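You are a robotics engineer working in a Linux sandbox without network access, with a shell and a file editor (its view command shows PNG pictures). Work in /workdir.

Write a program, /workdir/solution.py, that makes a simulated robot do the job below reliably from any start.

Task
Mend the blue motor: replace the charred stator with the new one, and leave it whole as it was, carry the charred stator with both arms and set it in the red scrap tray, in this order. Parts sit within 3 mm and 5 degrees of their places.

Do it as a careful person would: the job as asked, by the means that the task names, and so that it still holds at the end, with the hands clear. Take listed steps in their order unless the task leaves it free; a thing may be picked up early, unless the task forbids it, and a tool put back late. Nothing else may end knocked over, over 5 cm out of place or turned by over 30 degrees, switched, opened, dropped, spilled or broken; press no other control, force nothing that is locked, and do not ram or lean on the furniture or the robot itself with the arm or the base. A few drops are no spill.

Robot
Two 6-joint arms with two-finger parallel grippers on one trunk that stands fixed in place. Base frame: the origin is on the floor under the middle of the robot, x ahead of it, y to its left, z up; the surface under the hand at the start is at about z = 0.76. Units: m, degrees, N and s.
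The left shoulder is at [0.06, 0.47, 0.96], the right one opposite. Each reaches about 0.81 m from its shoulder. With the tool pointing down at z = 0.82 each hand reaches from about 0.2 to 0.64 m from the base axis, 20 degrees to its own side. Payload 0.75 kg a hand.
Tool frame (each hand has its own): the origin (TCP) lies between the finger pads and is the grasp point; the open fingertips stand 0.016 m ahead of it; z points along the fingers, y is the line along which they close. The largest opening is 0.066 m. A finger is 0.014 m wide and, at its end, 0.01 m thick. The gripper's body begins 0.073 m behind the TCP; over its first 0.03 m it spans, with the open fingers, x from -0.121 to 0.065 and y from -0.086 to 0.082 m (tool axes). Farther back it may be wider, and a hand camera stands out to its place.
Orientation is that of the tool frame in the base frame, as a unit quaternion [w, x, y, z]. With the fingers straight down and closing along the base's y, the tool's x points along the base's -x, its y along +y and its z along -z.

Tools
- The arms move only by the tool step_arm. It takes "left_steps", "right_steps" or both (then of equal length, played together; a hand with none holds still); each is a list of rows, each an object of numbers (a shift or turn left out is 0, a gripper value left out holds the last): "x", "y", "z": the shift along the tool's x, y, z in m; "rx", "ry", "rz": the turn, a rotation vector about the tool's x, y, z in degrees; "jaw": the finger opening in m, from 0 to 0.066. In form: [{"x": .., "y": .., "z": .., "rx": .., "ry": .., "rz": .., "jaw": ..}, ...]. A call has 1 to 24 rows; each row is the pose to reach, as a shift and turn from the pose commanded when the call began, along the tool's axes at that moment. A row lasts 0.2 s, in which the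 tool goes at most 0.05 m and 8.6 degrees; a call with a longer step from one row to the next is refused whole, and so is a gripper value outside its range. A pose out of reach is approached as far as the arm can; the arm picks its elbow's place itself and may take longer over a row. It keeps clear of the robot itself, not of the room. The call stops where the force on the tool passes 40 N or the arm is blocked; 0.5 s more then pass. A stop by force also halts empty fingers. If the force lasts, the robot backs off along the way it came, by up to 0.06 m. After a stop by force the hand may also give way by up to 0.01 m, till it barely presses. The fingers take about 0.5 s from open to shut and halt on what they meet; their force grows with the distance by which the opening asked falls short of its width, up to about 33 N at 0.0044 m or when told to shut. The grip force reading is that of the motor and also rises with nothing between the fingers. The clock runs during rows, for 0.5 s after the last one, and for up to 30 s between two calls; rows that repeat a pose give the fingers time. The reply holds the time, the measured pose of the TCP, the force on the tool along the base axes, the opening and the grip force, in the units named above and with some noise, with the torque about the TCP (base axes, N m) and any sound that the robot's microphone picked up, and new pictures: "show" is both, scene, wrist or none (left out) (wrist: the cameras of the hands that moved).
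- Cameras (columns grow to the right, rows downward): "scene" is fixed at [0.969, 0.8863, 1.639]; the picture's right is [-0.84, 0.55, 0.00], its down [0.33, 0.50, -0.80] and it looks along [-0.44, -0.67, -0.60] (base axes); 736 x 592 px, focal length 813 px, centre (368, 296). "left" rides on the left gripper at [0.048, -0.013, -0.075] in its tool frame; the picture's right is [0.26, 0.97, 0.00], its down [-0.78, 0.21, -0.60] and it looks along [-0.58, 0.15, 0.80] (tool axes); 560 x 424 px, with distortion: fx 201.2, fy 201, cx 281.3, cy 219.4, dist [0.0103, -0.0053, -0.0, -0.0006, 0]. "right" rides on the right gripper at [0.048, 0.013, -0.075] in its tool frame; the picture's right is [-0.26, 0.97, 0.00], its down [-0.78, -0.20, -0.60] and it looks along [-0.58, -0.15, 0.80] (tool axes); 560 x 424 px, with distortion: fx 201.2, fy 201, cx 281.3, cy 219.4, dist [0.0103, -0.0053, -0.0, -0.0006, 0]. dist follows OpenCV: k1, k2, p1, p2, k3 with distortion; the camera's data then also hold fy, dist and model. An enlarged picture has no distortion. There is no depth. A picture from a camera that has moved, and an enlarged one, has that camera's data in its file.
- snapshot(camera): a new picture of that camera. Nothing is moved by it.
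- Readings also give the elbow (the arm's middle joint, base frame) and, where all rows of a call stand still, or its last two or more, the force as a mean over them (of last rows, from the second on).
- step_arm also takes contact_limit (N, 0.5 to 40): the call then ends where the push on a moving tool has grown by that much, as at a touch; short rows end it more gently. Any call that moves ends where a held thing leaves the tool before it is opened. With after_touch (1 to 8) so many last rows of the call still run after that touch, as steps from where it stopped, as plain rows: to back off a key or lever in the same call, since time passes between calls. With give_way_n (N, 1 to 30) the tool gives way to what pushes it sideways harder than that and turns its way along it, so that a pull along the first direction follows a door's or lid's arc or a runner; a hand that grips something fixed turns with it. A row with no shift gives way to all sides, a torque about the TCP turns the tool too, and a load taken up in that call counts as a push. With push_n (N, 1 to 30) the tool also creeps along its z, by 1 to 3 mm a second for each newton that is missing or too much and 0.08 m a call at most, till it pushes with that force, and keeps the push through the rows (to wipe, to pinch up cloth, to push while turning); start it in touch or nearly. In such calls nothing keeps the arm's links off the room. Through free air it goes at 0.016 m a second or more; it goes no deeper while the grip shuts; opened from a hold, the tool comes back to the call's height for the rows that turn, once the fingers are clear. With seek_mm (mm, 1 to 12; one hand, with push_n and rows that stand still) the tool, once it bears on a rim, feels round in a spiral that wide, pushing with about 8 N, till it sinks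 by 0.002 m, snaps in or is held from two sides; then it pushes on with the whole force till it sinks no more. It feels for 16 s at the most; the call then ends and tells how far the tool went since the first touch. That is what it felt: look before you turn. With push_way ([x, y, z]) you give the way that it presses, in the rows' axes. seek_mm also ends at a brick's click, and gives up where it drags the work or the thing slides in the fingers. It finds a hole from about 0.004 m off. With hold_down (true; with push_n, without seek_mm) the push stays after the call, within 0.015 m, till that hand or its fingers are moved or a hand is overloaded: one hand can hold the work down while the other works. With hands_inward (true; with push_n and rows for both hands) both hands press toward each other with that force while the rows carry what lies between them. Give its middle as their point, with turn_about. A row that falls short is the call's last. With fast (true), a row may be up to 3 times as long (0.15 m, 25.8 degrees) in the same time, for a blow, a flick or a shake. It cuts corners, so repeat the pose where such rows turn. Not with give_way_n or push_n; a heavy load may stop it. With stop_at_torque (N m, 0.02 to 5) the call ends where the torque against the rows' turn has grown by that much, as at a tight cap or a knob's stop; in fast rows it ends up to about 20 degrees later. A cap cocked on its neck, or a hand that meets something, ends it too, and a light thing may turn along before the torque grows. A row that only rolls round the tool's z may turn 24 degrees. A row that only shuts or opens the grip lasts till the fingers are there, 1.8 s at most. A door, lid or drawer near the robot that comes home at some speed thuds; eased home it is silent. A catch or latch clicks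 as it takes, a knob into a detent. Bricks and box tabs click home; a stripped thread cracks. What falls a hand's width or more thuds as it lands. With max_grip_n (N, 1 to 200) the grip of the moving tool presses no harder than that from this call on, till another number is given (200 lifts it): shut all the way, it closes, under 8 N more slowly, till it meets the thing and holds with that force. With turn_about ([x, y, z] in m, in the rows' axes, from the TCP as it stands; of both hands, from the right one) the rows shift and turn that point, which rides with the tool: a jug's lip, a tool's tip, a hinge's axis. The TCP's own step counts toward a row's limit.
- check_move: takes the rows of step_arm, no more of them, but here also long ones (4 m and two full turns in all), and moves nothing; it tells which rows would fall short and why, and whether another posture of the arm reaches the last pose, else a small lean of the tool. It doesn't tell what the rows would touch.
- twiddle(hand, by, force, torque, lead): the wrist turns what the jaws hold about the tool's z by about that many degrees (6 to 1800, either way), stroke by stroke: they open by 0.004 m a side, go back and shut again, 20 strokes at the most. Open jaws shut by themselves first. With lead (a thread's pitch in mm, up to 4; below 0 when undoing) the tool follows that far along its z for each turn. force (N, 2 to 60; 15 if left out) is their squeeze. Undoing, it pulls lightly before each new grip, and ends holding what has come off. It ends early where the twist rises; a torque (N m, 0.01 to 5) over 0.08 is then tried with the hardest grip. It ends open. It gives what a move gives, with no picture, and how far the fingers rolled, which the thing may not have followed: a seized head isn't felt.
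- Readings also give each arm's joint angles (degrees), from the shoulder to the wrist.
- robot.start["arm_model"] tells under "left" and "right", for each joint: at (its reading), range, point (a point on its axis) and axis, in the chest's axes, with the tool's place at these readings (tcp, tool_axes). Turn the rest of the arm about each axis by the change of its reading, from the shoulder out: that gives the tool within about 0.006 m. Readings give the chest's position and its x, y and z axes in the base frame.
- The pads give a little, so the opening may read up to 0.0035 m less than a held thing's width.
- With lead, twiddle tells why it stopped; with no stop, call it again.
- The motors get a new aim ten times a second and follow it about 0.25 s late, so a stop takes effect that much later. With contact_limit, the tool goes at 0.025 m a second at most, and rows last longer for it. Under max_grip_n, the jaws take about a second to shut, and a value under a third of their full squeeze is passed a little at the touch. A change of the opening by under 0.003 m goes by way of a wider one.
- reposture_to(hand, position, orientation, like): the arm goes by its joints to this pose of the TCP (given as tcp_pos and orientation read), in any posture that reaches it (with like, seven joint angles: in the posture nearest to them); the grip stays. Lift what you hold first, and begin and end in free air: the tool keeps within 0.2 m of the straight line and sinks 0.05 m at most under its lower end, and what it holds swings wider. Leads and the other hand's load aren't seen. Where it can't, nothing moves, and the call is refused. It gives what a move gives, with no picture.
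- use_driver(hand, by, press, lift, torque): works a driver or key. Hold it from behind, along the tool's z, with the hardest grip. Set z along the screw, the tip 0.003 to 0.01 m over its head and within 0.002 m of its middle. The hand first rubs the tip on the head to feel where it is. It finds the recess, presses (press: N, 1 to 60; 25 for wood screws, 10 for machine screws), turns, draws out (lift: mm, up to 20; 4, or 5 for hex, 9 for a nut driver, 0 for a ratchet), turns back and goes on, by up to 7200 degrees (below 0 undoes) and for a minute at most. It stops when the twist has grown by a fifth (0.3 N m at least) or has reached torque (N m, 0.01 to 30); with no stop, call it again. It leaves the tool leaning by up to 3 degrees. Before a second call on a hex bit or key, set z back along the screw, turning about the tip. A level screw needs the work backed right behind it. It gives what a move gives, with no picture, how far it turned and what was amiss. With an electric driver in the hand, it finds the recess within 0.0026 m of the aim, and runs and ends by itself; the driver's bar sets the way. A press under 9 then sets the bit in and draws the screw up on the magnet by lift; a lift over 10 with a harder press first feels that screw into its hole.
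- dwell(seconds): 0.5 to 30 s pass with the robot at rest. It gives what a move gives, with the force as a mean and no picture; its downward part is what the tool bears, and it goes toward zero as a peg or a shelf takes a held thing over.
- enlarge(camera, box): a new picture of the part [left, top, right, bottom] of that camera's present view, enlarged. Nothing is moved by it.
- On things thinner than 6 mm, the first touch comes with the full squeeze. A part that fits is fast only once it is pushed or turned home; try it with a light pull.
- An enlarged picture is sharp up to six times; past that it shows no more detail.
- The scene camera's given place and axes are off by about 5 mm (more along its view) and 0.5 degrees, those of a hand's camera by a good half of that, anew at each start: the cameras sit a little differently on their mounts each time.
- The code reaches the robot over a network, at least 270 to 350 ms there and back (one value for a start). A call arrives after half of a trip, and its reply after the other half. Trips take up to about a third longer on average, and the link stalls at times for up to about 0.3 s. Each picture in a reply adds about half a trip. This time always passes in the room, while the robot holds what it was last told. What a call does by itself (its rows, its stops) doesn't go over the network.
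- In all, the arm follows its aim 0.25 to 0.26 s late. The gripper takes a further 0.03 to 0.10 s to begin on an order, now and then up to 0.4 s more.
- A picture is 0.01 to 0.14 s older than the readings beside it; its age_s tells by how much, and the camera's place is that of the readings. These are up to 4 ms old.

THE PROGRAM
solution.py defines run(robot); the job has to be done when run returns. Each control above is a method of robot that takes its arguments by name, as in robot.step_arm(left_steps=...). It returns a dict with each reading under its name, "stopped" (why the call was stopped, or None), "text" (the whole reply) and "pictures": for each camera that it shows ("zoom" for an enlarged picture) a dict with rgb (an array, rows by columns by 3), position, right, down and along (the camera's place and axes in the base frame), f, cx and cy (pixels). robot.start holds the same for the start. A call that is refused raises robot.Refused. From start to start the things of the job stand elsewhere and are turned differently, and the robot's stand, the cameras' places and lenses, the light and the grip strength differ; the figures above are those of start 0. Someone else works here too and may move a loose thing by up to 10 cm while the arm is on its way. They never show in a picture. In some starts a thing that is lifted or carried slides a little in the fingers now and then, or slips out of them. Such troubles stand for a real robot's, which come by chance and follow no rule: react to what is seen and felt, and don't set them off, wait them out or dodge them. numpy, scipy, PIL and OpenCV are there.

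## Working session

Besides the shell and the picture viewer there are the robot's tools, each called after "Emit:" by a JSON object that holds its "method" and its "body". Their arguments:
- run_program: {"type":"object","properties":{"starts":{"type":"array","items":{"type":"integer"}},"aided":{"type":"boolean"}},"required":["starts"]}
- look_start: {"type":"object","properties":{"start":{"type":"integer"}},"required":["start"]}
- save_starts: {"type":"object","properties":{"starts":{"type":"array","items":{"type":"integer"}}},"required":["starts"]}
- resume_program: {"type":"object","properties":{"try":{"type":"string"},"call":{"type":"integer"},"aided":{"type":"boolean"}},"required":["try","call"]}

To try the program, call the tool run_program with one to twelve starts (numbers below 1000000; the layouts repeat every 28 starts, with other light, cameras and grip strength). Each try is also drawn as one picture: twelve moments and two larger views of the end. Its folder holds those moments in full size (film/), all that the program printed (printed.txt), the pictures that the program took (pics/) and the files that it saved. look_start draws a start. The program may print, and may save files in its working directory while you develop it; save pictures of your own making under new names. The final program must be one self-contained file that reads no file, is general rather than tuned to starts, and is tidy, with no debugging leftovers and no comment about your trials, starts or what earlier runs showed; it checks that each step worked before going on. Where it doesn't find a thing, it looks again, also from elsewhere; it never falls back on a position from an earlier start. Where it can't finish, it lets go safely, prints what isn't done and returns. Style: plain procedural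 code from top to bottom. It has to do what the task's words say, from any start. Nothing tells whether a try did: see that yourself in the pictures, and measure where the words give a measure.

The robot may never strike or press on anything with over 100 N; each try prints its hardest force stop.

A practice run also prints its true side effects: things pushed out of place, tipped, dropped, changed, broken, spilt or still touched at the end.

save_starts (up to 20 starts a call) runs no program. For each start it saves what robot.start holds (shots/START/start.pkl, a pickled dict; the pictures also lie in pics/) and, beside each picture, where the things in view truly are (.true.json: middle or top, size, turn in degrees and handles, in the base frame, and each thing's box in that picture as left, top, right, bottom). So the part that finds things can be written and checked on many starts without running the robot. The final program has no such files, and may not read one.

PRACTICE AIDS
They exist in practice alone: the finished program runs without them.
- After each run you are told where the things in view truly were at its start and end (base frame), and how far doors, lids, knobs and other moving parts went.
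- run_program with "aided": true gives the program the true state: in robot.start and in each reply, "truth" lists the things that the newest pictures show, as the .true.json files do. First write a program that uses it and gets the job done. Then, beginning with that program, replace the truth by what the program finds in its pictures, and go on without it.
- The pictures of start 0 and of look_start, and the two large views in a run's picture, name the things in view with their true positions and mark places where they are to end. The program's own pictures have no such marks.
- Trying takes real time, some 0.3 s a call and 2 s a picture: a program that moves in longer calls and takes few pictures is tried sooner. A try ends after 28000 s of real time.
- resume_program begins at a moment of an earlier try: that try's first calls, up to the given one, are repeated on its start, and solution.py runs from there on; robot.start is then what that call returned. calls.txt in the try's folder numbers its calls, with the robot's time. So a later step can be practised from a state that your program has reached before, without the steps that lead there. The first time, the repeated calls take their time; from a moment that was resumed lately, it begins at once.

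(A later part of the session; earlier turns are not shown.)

```bash
cd /workdir/dev; cat p5_hands.py; cat dbg.py; cat e0.py e22.py
```

```text
# ---------------------------------------------------------------- gripping and dragging

HIGH_GRIP, LOW_GRIP = 0.127, 0.086      # where the hands hold a stator's shaft, over its foot


def shaft_pose(hand, stator, height, level, back=0.0):
    """A hand's pose for gripping a shaft from the side, or that far back from it."""
    point = on_axis(stator, height) + back * (0.4 * UP - outward(hand, stator[0]))
    turn = facing(hand, point, grip_pitch(hand, point, level))[1]
    return point - 0.002 * turn[:, 0], turn


def wider():
    """How much farther off a step's first look is taken in this round, so that a new try has a new view."""
    return 0.02 * (world["round"] % 3)


def holds_shaft(hand):
    """The shaft is 0.015 thick; it keeps the fingers farther apart where it leans."""
    return 0.012 < opening(hand) < 0.024


def near_shaft(robot, name, grips, backs):
    """Brings the hands close to a stator; tells where each sees it. grips: by hand, (height, level)."""
    seen = {hand: places[name] for hand in grips}
    for hand in grips:
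        travel(robot, hand, shaft_pose(hand, seen[hand], *grips[hand], 0.13 + wider()))
    for back in [0.12 + wider()] + backs:
        settle(robot, {hand: shaft_pose(hand, seen[hand], *grips[hand], back) for hand in grips}, 0.02, 0.02, 0.04)
        seen = {hand: sight(robot, hand, name, seen[hand], back > 0.1) for hand in grips}
    return seen


def grip_shaft(robot, name, grips):
    """Grips a stator's shaft where the hands see it; they also tell if it stands on something unforeseen."""
    seen = near_shaft(robot, name, grips, [0.05, 0.02])
    foot = np.mean([pose[0] for pose in seen.values()], 0)
    if abs(foot[2] - places[name][0][2]) > 0.014:
        print("   ADOPT", foot, places[name][0])  #D
        places[name] = foot, places[name][1]
    settle(robot, {hand: shaft_pose(hand, seen[hand], *grips[hand]) for hand in grips}, 0.0025)
    for hand in grips: rep(hand, "at shaft", shaft_pose(hand, seen[hand], *grips[hand])[0])  #D
    jaws(robot, grips, 0)
    require(all(holds_shaft(hand) for hand in grips), "the fingers missed the shaft")


def leave_shaft(robot, hands):
    relax(robot, hands)
    jaws(robot, hands, 0.04)
    world["load"] = None
    move(robot, {hand: (tool(hand)[0] + UP * 0.035 - 0.07 * outward(hand, tool(hand)[0]), true_tool(hand)[1])
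                 for hand in hands}, 0.012)


def touch_down(robot, hand, point, press=0.008):
    """Lowers a hand over a point until it bears on what is under it."""
    for _ in range(10):
        before = tool(hand)[0]
        shift(robot, [hand], 0.8 * flat(point - before) - UP * 0.006)
        rep(hand, "down")  #D
        if tool(hand)[0][2] > before[2] - 0.002 and sag([hand]) < -press:
            return
    require(False, "the fingers find nothing to bear on")


def lies_firm(cover):
    """Whether the cover lies level, on the bench or on the housing."""
    return lean_of(cover) < 3 and min(abs(cover[0][2] - BENCH), abs(cover[0][2] - ON_MOTOR)) < 0.003


def hover_over(robot, name, heights, pitch, yaw):
    """Brings the right hand down on a round part, by these heights over its foot; tells where it sees the part.

    Pitch and yaw are the hand's to the part's own axis. At a leaning part it comes in along its fingers.
    """
    hand, seen = "right", places[name]
    for height in heights:
        first = height == heights[0]
        height += wider() * first
        if lean_of(seen) > 3:
            turn = swing(UP, seen[1][:, 2]) @ pointing(yaw, pitch)
            pose = on_axis(seen, 0.04) - (height - 0.04) * turn[:, 2], turn
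        else:
            point = on_axis(seen, height)
            pose = point, pointing(yaw, pitch)
            if first:
                pose = facing(hand, point, max(pitch, easy_pitch(hand, point, 0)))
        if first:
            travel(robot, hand, pose)
        settle(robot, {hand: pose}, 0.02, 0.02, OPEN)
        seen = sight(robot, hand, name, seen, first)
    return seen


def hub_pitch(cover):
    """The least pitch to a leaning cover's axis with which the right arm gets to its hub and can lift it."""
    for pitch in range(5, 70, 5):
        turn = swing(UP, cover[1][:, 2]) @ facing("right", cover[0], pitch)[1]
        points = on_axis(cover, 0.045) + [-0.16 * turn[:, 2], 0.1 * UP]
        if all(arm_shape("right", (point, turn))[0] < 0.58 for point in points):
            break
    return pitch


def grip_hub(robot, name, pitch, yaw):
    """Grips the cover's hub with the right hand, as deep as its dome allows, across the nearest of its twelve flats."""
    hand, firm = "right", lies_firm(places[name])
    if firm:
        yaw += wrap(yaw_of(places[name]) + 15 + 10 * (world["round"] // 3) - yaw, 30)
    seen = hover_over(robot, name, (0.2, 0.14, 0.075), pitch, yaw)
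    turn = swing(UP, seen[1][:, 2]) @ pointing(yaw, pitch)
    point = on_axis(seen, 0.036) - 0.011 * turn[:, 2] - 0.0034 * turn[:, 0]
    settle(robot, {hand: (point + 0.006 * seen[1][:, 2], turn)}, jaw=0.056)
    if firm:
        touch_down(robot, hand, point, 0.005)
    else:
        settle(robot, {hand: (point, turn)}, 0.0025, 0.004)
    jaws(robot, [hand], 0)
    rep(hand, "hub", now["right_gripper_force"])  #D
    require(0.04 < opening(hand) < 0.05, "the fingers missed the cover's hub")


def slide(robot, hand, by, twist=0.0, tolerance=0.0035):
    """Drags what a hand holds over the bench, and then takes the sideways strain out of the arm."""
    goal, turn = tool(hand)[0] + by, about_z(twist) @ true_tool(hand)[1]
    for gain in (1.0, 0.7, 0.7, 0.8, 1.0, 1.0, 1.0):
        miss = flat(goal - tool(hand)[0])
        if np.linalg.norm(miss) < tolerance or miss @ by < 0:
            break
        stopped = move(robot, {hand: (tool(hand)[0] + gain * miss, turn)}, 0.004)
        rep(hand, "slide", goal)  #D
        if stopped:
            break
    shift(robot, [hand], flat(tool(hand)[0] - aim[hand][0]), 0.01)


def drag_tray(robot, by, twist=0.0):
    """Pinches the tray's left wall, where the pull passes through its middle, and drags it."""
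    hand, tray, ahead = "left", places["tray"], np.clip(0.1 * by[0] / (by[1] + 1e-9), -0.03, 0.06)

    def pinch_pose(height, back=0.0):
        turn = about_z(wrap(yaw_of(tray), 90))
        return tray[0] + turn @ [ahead - back, 0.0985 - back / 4, height], turn @ pointing(0, 24)

    travel(robot, hand, pinch_pose(0.2, 0.13))
    for height, back in ((0.2, 0.13), (0.11, 0.05)):
        settle(robot, {hand: pinch_pose(height, back)}, 0.02, 0.02, 0.034)
        tray = sight(robot, hand, "tray", tray, height == 0.2)
    homes.setdefault("tray", places["tray"])
    settle(robot, {hand: pinch_pose(0.065)}, 0.003, 0.02)
    settle(robot, {hand: pinch_pose(0.031)}, 0.003, 0.008)
    jaws(robot, [hand], 0)
    rep(hand, "tray")  #D
    require(0.0012 < opening(hand) < 0.007, "the fingers missed the tray's wall")
    lever = flat(tool(hand)[0] - tray[0])
    slide(robot, hand, by + about_z(twist) @ lever - lever, twist, 0.006)
    jaws(robot, [hand], 0.02)
    places["tray"] = upright(places["tray"][0] + by, yaw_of(places["tray"]) + twist)


def drag_empty_rest(robot, by):
    """Sets the shut fingertips in the rest's hole and drags it."""
    rest = places["rest"]
    hand = min(BOTH, key=lambda hand: max(gap(point, SHOULDER[hand]) for point in (rest[0], rest[0] + by)))
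    pitch = max(easy_pitch(hand, point + UP * 0.04) for point in (rest[0], rest[0] + by))
    for height, back in ((0.16, 0.09), (0.09, 0.03)):
        point = rest[0] + UP * height - back * outward(hand, rest[0])
        pose = facing(hand, point, min(pitch, grip_pitch(hand, point, False)))
        if height == 0.16:
            travel(robot, hand, pose)
        settle(robot, {hand: pose}, 0.02, 0.02, OPEN)
        rest = sight(robot, hand, "rest", rest, height == 0.16)
    turn = facing(hand, rest[0], pitch)[1]
    point = rest[0] + UP * 0.03 - 0.012 * turn[:, 2] - 0.0034 * turn[:, 0]
    settle(robot, {hand: (point + UP * 0.012, turn)}, 0.003, jaw=0.0)
    touch_down(robot, hand, point, 0.002)
    shift(robot, [hand], UP * (0.006 - sag([hand])))
    slide(robot, hand, by, 0, 0.008)
    places["rest"] = upright(places["rest"][0] + by, yaw_of(places["rest"]))


# ---------------------------------------------------------------- carrying
# A load is a dict: its name, its hands, the upper one of them, their offset from its foot and the least opening that
# holds it; for a stator the hands' wrist angles and how far apart they are, for the cover the hand's turn.

def carried(load):
    """Where the foot of a load is."""
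    return middle(load["hands"]) - load["offset"]


def stretch(load):
    """How far out the arms that hold a load are, taken together."""
    return sum(gap(carried(load), SHOULDER[hand]) for hand in load["hands"])


def apart():
    """How much higher the left hand is than the right one."""
    return tool("left")[0][2] - tool("right")[0][2]


def even_out(robot, load):
    """Shares a stator's weight between the hands. Where one of them has slid up the shaft, the load hangs lower."""
    slid, uneven = apart() - load["apart"], sag(["left"]) - sag(["right"])
    if abs(slid) > 0.007:
        print("slid", slid)  #D
        load["apart"] += slid
        load["offset"][2] += abs(slid) / 2
    if abs(uneven) > 0.01 and not now["stopped"]:
        print("uneven", round(uneven, 3))  #D
        command(robot, {hand: (aim[hand][0] + UP * uneven * share, aim[hand][1])
                        for hand, share in zip(BOTH, (-0.5, 0.5))}, 0.004)


def regrip(robot, load, hand, holder, before):
    """A hand that has lost the shaft takes it again, beside the one that still holds it."""
    jaws(robot, [hand], 0.04)
    shift(robot, [holder], UP * (0.03 - sag([holder])), 0.006)
    point = tool(holder)[0] + before[hand] - before[holder]
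    grip = at_height(point, min(point[2], tool(holder)[0][2] + 0.037))
    back = 0.03 * (0.4 * UP * (hand == load["upper"]) - outward(hand, grip))
    for place, tolerance in ((grip + back, 0.02), (grip, 0.003)):
        settle(robot, {hand: wrist_pose(hand, place, load[hand])}, tolerance, 0.008, 0.04)
    jaws(robot, [hand], 0)
    rep(hand, "regrip")  #D
    require(holds_shaft(hand), "the fingers missed the shaft")
    load["offset"] += (tool(hand)[0] - point) / 2
    load["apart"] = apart()
    shift(robot, [hand], UP * (0.03 - sag([hand])), 0.006)


def glide(robot, load, by, speed=0.003):
    """Shifts a load. A cover keeps its turn; round a shaft the hands follow their arms."""
    goals, before = {}, {hand: tool(hand)[0] for hand in load["hands"]}
    for hand, point in before.items():
        if "turn" not in load and np.linalg.norm(by[:2]) > 0.015:
            level = hand != load["upper"]
            load[hand][0] += grip_pitch(hand, point, level) - grip_pitch(hand, point + by, level)
        goals[hand] = (point + by, load["turn"]) if "turn" in load else wrist_pose(hand, point + by, load[hand])
    stopped = move(robot, goals, speed)
    log_glide(load)  #D
    holders = [hand for hand in goals if opening(hand) > load["width"]]
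    places[load["name"]] = upright(carried(load), yaw_of(places[load["name"]]))
    require(holders, f"the {load['name']} slipped out of the fingers")
    require("out of reach" not in str(stopped), f"the arms don't reach that far with the {load['name']}")
    for hand in set(goals) - set(holders):
        regrip(robot, load, hand, holders[0], before)
        stopped = None
    if "apart" in load:
        even_out(robot, load)
    return stopped


def take_stator(robot, name, upper):
    """Grips a stator's shaft with both hands, one over the other, and stands it upright if it leans."""
    stator = places[name]
    if gap(stator[0], SHOULDER[upper]) > 0.765:
        upper = min(BOTH, key=lambda hand: gap(stator[0], SHOULDER[hand]))
    grips = {upper: (HIGH_GRIP, False), "left" if upper == "right" else "right": (LOW_GRIP, True)}
    grip_shaft(robot, name, grips)
    stator = confirm(robot, name, BOTH)
    if lean_of(stator) > 2:
        move(robot, {hand: (tool(hand)[0] - flat(stator[1][:, 2]) * (grips[hand][0] - 0.028), true_tool(hand)[1])
                     for hand in BOTH}, 0.003)
    foot = at_height(on_axis(stator, 0.028), stator[0][2])
    world["load"] = dict({hand: wrist_angles(hand, true_tool(hand)) for hand in BOTH},
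                         name=name, hands=BOTH, upper=upper, offset=middle(BOTH) - foot, width=0.011, apart=apart())
    return world["load"]


def take_cover(robot, name, pitch, yaw):
    grip_hub(robot, name, pitch, yaw)
    offset = tool("right")[0] - confirm(robot, name, ["right"])[0] if lies_firm(places[name]) else UP * 0.047
    world["load"] = dict(name=name, hands=["right"], upper="right", offset=offset, width=0.038,
                         turn=true_tool("right")[1])
    return world["load"]


def leave_cover(robot):
    relax(robot, ["right"])
    jaws(robot, ["right"], 0.06)
    world["load"] = None


def hoist(robot, load, height):
    """Lifts by short steps. Far out the shoulders can't lift a stator, so the elbows do, on a slant away from them."""
    start, far = carried(load), stretch(load) > 1.29
    for _ in range(16):
        foot = carried(load)
        if foot[2] > height - 0.003:
            return
        rise = min(height - foot[2] + 0.002, 0.048 - sag(load["hands"]), 0.022 if "turn" not in load else 0.05)
        drift = flat(start - foot) + outward(load["upper"], start) * 0.5 * far * (foot[2] + 0.012 - start[2])
        glide(robot, load, UP * rise + 0.7 * drift, 0.004)
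    require(False, f"the {load['name']} doesn't come up")


def carry(robot, load, target, tolerance=0.003, stride=0.035, speed=0.003):
    """Takes a load level to a place. Far out it sinks if both arms fold, so the upper hand's arm keeps opening."""
    for _ in range(16):
        hoist(robot, load, target[2] - 0.004)
        miss, away = target - carried(load), outward(load["upper"], carried(load))
        distance = np.linalg.norm(miss[:2])
        if distance < tolerance:
            return
        by = flat(miss) * min(1, stride / distance)
        if stretch(load) > 1.36 and distance > 0.05 and gap(carried(load), SHOULDER[load["upper"]]) < 0.77:
            by += away * max(0, 0.003 - by @ away)
        glide(robot, load, by + UP * np.clip(miss[2], -0.004, 0.003), speed)
    require(distance < 0.01, f"the {load['name']} doesn't get to its place")


def lower(robot, load, target, stride=0.025, press=0.006, stop=False):
    """Lowers a load over a place until it stands on something, or stops there; tells how far over it the foot is."""
    for _ in range(30):
        before = carried(load)
        if stop and before[2] < target[2] + 0.002:
            break
        step = np.clip(before[2] - target[2] - 0.003, 0.006, stride)
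        if glide(robot, load, 0.7 * flat(target - before) - UP * step):
            break
        if carried(load)[2] > before[2] - 0.002 and sag(load["hands"]) < -press:
            break
    return carried(load)[2] - target[2]
# ---- development only
np.set_printoptions(precision=4,suppress=True,linewidth=200)
TRUTH={};COUNT=[0]
TOP,BOT,CH,NEW,REST_,TRAY_='blue fan top cover','blue fan bottom cover','charred stator','new stator','stator rest','red scrap tray'
NAMES={'motor':TOP,'cover':TOP,'housing':BOT,'charred stator':CH,'new stator':NEW,'rest':REST_,'tray':TRAY_}
import builtins,pickle,base64
def print(*a):
    with open('log.txt','a') as f: builtins.print(*a,file=f)
def log_reply(r):
    for t in r.get('truth') or []: TRUTH[t['name']]=t
    if r.get('stopped'): print('   STOP',r['time'],r['stopped'][:200])
    for l in r.get('text','').split('\n'):
        if l and not re.match(r'(time|left_|right_|chest|left joints|right joints|picture|truth|stops so|stopped in)',l): r.get('time') and print('   TEXT',r['time'],l[:200])
def tfoot(n):
    t=TRUTH[n];return np.array([t['centre'][0],t['centre'][1],t['centre'][2]-t['size'][2]/2])
def tline(*names):
    return ' | '.join(f"{n.replace('blue fan ','').replace('stator rest','rest')[:4]} {tfoot(n)} y{TRUTH[n].get('yaw'):.0f} t{TRUTH[n].get('tilt')}" for n in names if n in TRUTH)
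def tr(*names): print('     T',tline(*names))
def force(h): return np.array(now[h+'_wrist_force'])
def rep(h,tag='',*more):
    p,R=true_tool(h)
    print(f"{tag} {h[0]} t={now['time']} p={p} a={wrist_angles(h,(p,R)).round().astype(int)} F={force(h).round().astype(int)} o={opening(h)} lag={((aim[h][0]-p)*1000).round().astype(int)} w={now[h+'_joint angles'][5]:.0f}",*more)
def log_glide(load):
    print(f"  g {CALLS[0]} {carried(load)}",*[f"{h[0]} F{force(h).round().astype(int)} lag{((aim[h][0]-tool(h)[0])*1000).round().astype(int)} o{opening(h)*1000:.1f}" for h in load['hands']],'T',tline(NAMES[load['name']],BOT))
def log_found(name,pose):
    print('   FOUND',name,pose[0],f'y{yaw_of(pose):.1f} t{lean_of(pose):.1f}','T',tline(NAMES[name.replace('gripped ','')]))
def shape_name(shape): return next((k for k,v in dict(motor=MOTOR,cover=COVER,housing=HOUSING,stator=STATOR,seated=SEATED,rest=REST,tray=TRAY).items() if v is shape),'fingers')
def show(view,items,tag='',*info):
    if tag=='fingers': return
    tag=('hand ' if 'dist' in view else 'scene ')+tag
    COUNT[0]+=1;scale=1.15 if view['rgb'].shape[1]<600 else 0.88
    im=cv2.resize(view['rgb'][...,::-1],None,fx=scale,fy=scale,interpolation=cv2.INTER_CUBIC)
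    for k,(shape,pose) in enumerate(items):
        pts=outline(view,shape,pose)[0]
        for u in (project(view,placed(pose,pts))+0.5)*scale-0.5: cv2.circle(im,tuple(int(round(x*8)) for x in u),8,[(0,255,0),(0,255,255),(255,0,255),(255,255,0)][k%4],-1,cv2.LINE_AA,3)
    txt=f"{COUNT[0]} c{CALLS[0]} {tag} "+' '.join(f'{x:.2f}' for x in info)
    cv2.putText(im,txt,(3,im.shape[0]-8),0,0.55,(0,0,0),3);cv2.putText(im,txt,(3,im.shape[0]-8),0,0.55,(0,255,255),1)
    cv2.imwrite(f'v{COUNT[0]:03d}.jpg',im,[1,88])
    print('   V',txt,*[f'{p[0]} lean {np.degrees(p[1][:2,2]).round(1)}' for s,p in items])
RESUME=None;CALLS=[0]
class Proxy:
    def __init__(s,robot,n=0): s.robot=robot;s.n=n;s.start=robot.start;s.Refused=robot.Refused
    def __getattr__(s,name):
        def f(**kw):
            blob=pickle.dumps(dict(places=places,homes=homes,aim=aim,fingers=fingers,slant=slant,world={k:v for k,v in world.items() if k!='view'},TRUTH=TRUTH,COUNT=COUNT[0]))
            with open('states.pkl','ab') as o: pickle.dump((s.n,blob),o)
            s.n+=1;CALLS[0]=s.n
            return getattr(s.robot,name)(**kw)
        return f
def mark(tag): print(f'== {tag} call {CALLS[0]} t={now["time"]}',tline(TOP,BOT,CH,NEW,REST_,TRAY_))
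def resume(robot):
    n,blob=RESUME;st=pickle.loads(base64.b64decode(blob))
    aim.update(st['aim']);fingers.update(st.get('fingers') or {h:[m if isinstance(m,tuple) else (m,0.8)] for h,m in st['mount'].items()});slant.update(st['slant']);TRUTH.update(st['TRUTH']);COUNT[0]=st['COUNT'];world.update(dict(loose=True,round=0),**st['world']);places.update(st.get('places',{}));homes.update(st.get('homes',{}));CALLS[0]=n;note(robot.start)
    return Proxy(robot,n)
def begin(robot): return Proxy(robot)
def job_from(robot,name):
    robot=resume(robot);names=[s.__name__ for s,_ in JOB]
    for step,_ in JOB[names.index(name):]:
        if not see_through(robot,step): print('FAILED');return
    mark('end')

def run(robot):
    robot=resume(robot);tries=[0]
    def trial(robot):
        tries[0]+=1
        if tries[0]>2: return True
        find(robot,'housing',BENCH);stator=find_stator(robot,'new stator')
        load=take_stator(robot,'new stator','left');homes.setdefault('rest',stator)
        shift(robot,['right'],UP*0.025);mark('gripped')
        if 'rest' not in places:
            draw_near(robot,load);places['rest']=at_height(carried(load),BENCH),stator[1]
        hoist(robot,load,0.808)
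        if tries[0]==1: raise RuntimeError('test')
        p=places['rest'][0]+[-0.003,-0.028,0]
        glide(robot,load,flat(p-carried(load)));lower(robot,load,at_height(p,0.79));leave_shaft(robot,BOTH)
    see_through(robot,trial)
    for step in (put_in_new,turn_new,close_motor): print('RESULT',see_through(robot,step))
    mark('end')
```

```bash
cd /workdir; cat dev/bias.py; python3 dev/bias.py 049 052 053 054 2>&1 | cut -c1-220
```

```text
import glob,re,sys,numpy as np
np.set_printoptions(precision=1,suppress=True)
V=lambda s:np.array(s.split(),float)
A=[]
for r in sorted(sum((glob.glob(f'runs/{p}_*') for p in sys.argv[1:]),[])):
    L=open(r+'/log.txt').read().split('\n');on=False;out=[];lo=[]
    for i,l in enumerate(L):
        m=re.search(r'FOUND new stator \[(.*?)\].* T new +\[(.*?)\]',l)
        if m and not on: st,tst=V(m[1]),V(m[2]);zs=V(re.search(r'\[(.*?)\]',L[i-1])[1])[2]
        if l.startswith('== cover over'): on=True
        elif l.startswith('=='): on=False
        if l.startswith('left over'): lo.append(l[10:15])
        m=re.search(r'FOUND cover \[(.*?)\] y.* t([\d.]+) T top +\[(.*?)\]',l)
        if on and m and float(m[2])<1.6:
            c,t=V(m[1]),V(m[3]);zf=V(re.search(r'\[(.*?)\]',L[i-1])[1])[2]
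            out.append(np.r_[c[2]*1000,((t-tst)-(c-st))[:2]*1000,(t[2]-c[2])*1000,(t[2]-zf)*1000,(tst[2]-zs)*1000])
    if out:
        o=np.array(out);hi=o[o[:,0]>860];lw=o[o[:,0]<840]
        print(r[5:],'hi',hi[:,1:].mean(0) if len(hi) else '','lo',lw[:,1:4].mean(0) if len(lw) else '',' '.join(lo[:5]))
        if len(hi): A.append(hi[:,1:].mean(0))
print(np.mean(A,0),np.std(A,0))
049_start100 hi [ 0.  -1.   1.5 -1.9 -0.6] lo [-0.2 -0.7  0.6] -0.00
049_start101 hi [ 0.3 -0.3 -0.5 -1.8 -0.3] lo [ 0.6  0.3 -0.6] -0.00
049_start102 hi [-0.6 -1.6 -1.1 -3.1 -0.9] lo [-0.3 -0.1 -1. ] 0.0
049_start103 hi [-1.1 -2.5 -2.6 -0.2 -1.8] lo [-1.1 -1.7 -2.5] 0.079 -0.00
049_start105 hi [-0.9  0.1 -1.1 -1.8 -0.8] lo [ 0.   0.2 -1.1] 9.999
049_start106 hi [ 1.7  0.3  0.5 -0.3  0.3] lo [0.8 1.9 0.1] -0.00
049_start107 hi [ 1.5  0.   0.7 -1.1 -0.7] lo [ 1.  -0.4  0.4] -0.00
049_start108 hi [-0.2  0.7 -0.1  0.6 -0.8] lo [-0.3 -1.3 -1.6] 0.073 0.000
049_start109 hi [ 1.2 -1.7 -1.2 -2.2 -1.7] lo [ 0.4 -0.6 -1.1] 0.000
049_start110 hi [-8.1  4.4 -5.3 -1.2 -0.2] lo [-0.2  0.1 -0.5] 0.093 0.094 0.082 -0.00
049_start24 hi [-3.3 -3.5 -2.9 -1.  -0.7] lo [-1.  -1.5 -1.3] 0.077 -0.00
052_start103 hi [ 1.  -0.2  0.4 -0.  -0.9] lo [-0.1 -0.7 -0.9] -0.00
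052_start104 hi [ 1.5  1.3  0.9  0.3 -0.4] lo [1.8 0.7 0.6] 0.057 -0.00
052_start108 hi [ 0.8  2.3  1.7  0.5 -1.4] lo [0.9 0.9 0.6] 0.073 0.056 0.057 0.056 -0.00
052_start109 hi [ 0.1 -1.6 -0.9 -2.3 -0.5] lo [-0.2 -0.8 -1.1] -1.11
052_start111 hi [-0.1  0.7 -0.1 -0.7 -1.1] lo [-0.1  0.  -0.7] -9.99
052_start113 hi [-1.6 -1.  -1.  -3.  -0.4] lo [-2.  -0.3 -1.7] 0.000
052_start114 hi [-2.1 -0.8 -1.5 -2.1 -1.3] lo [-0.7 -1.2 -1.5] -0.00
052_start116 hi [ 0.5 -0.1 -0.1 -0.5 -0.3] lo [ 0.4 -0.2  0.5] -0.00
052_start118 hi [ 0.2 -0.4  0.1 -0.4  0.1] lo [ 0.1  0.4 -0.3] -0.00
052_start119 hi [ 0.9 -0.9 -0.  -0.3 -0.9] lo [ 0.5 -0.1 -0.6] -0.00
052_start122 hi [-1.5 -1.9 -0.6 -0.6 -0.4] lo [-0.8 -0.9 -0.7] 3.091
052_start128 hi [ 0.2  2.1  1.6  0.2 -2. ] lo [ 0.2  0.2 -0.2] 0.073 0.056 0.057 0.056 0.073
053_start108 hi [ 0.1  2.8  1.5  0.8 -0.9] lo [0.8 1.8 1.5] -0.00
053_start112 hi [-1.3 -0.8 -1.2 -3.2 -0.4] lo [-1.3 -0.5 -1.7] 0.0
053_start115 hi [ 0.2  0.5 -0.  -1.  -0.5] lo [ 0.1 -0.1 -0.7] -0.00
053_start117 hi [-0.1 -0.3 -0.7 -0.7 -2.8] lo [-0.6 -0.1 -1.6] 0.0
053_start120 hi [-2.8  0.4 -2.9 -3.9 -1.1] lo [-2.2  0.3 -3.4] 0.078 0.078 0.002
053_start121 hi [ 0.1  0.2 -0.4 -1.  -0.8] lo [0.5 0.5 0. ] -0.0
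053_start123 hi [ 2.8 -0.2  0.6  0.4 -0.7] lo [1.3 0.6 0.3] -0.00
053_start124 hi [-2.4 -2.5 -2.7 -4.4  0.9] lo [-1.9 -1.7 -3.1] 0.077 0.078 0.002
053_start125 hi [0.6 2.1 1.3 0.6 0.2] lo [0.6 2.6 0.7] -0.00
053_start126 hi [-1.   0.  -0.1 -1.7 -0.6] lo [ 0.5 -0.1 -0.3] -0.0
053_start127 hi [-0.9 -0.5 -0.1 -2.1 -0.6] lo [-0.9 -0.7 -1. ] -0.0
054_start128 hi [ 0.2  2.2  1.5  0.3 -2.1] lo [1.4 1.7 1.6] 0.074 0.073 0.057 0.006 0.074
[-0.4 -0.  -0.4 -1.1 -0.8] [1.8 1.6 1.5 1.3 0.7]
```

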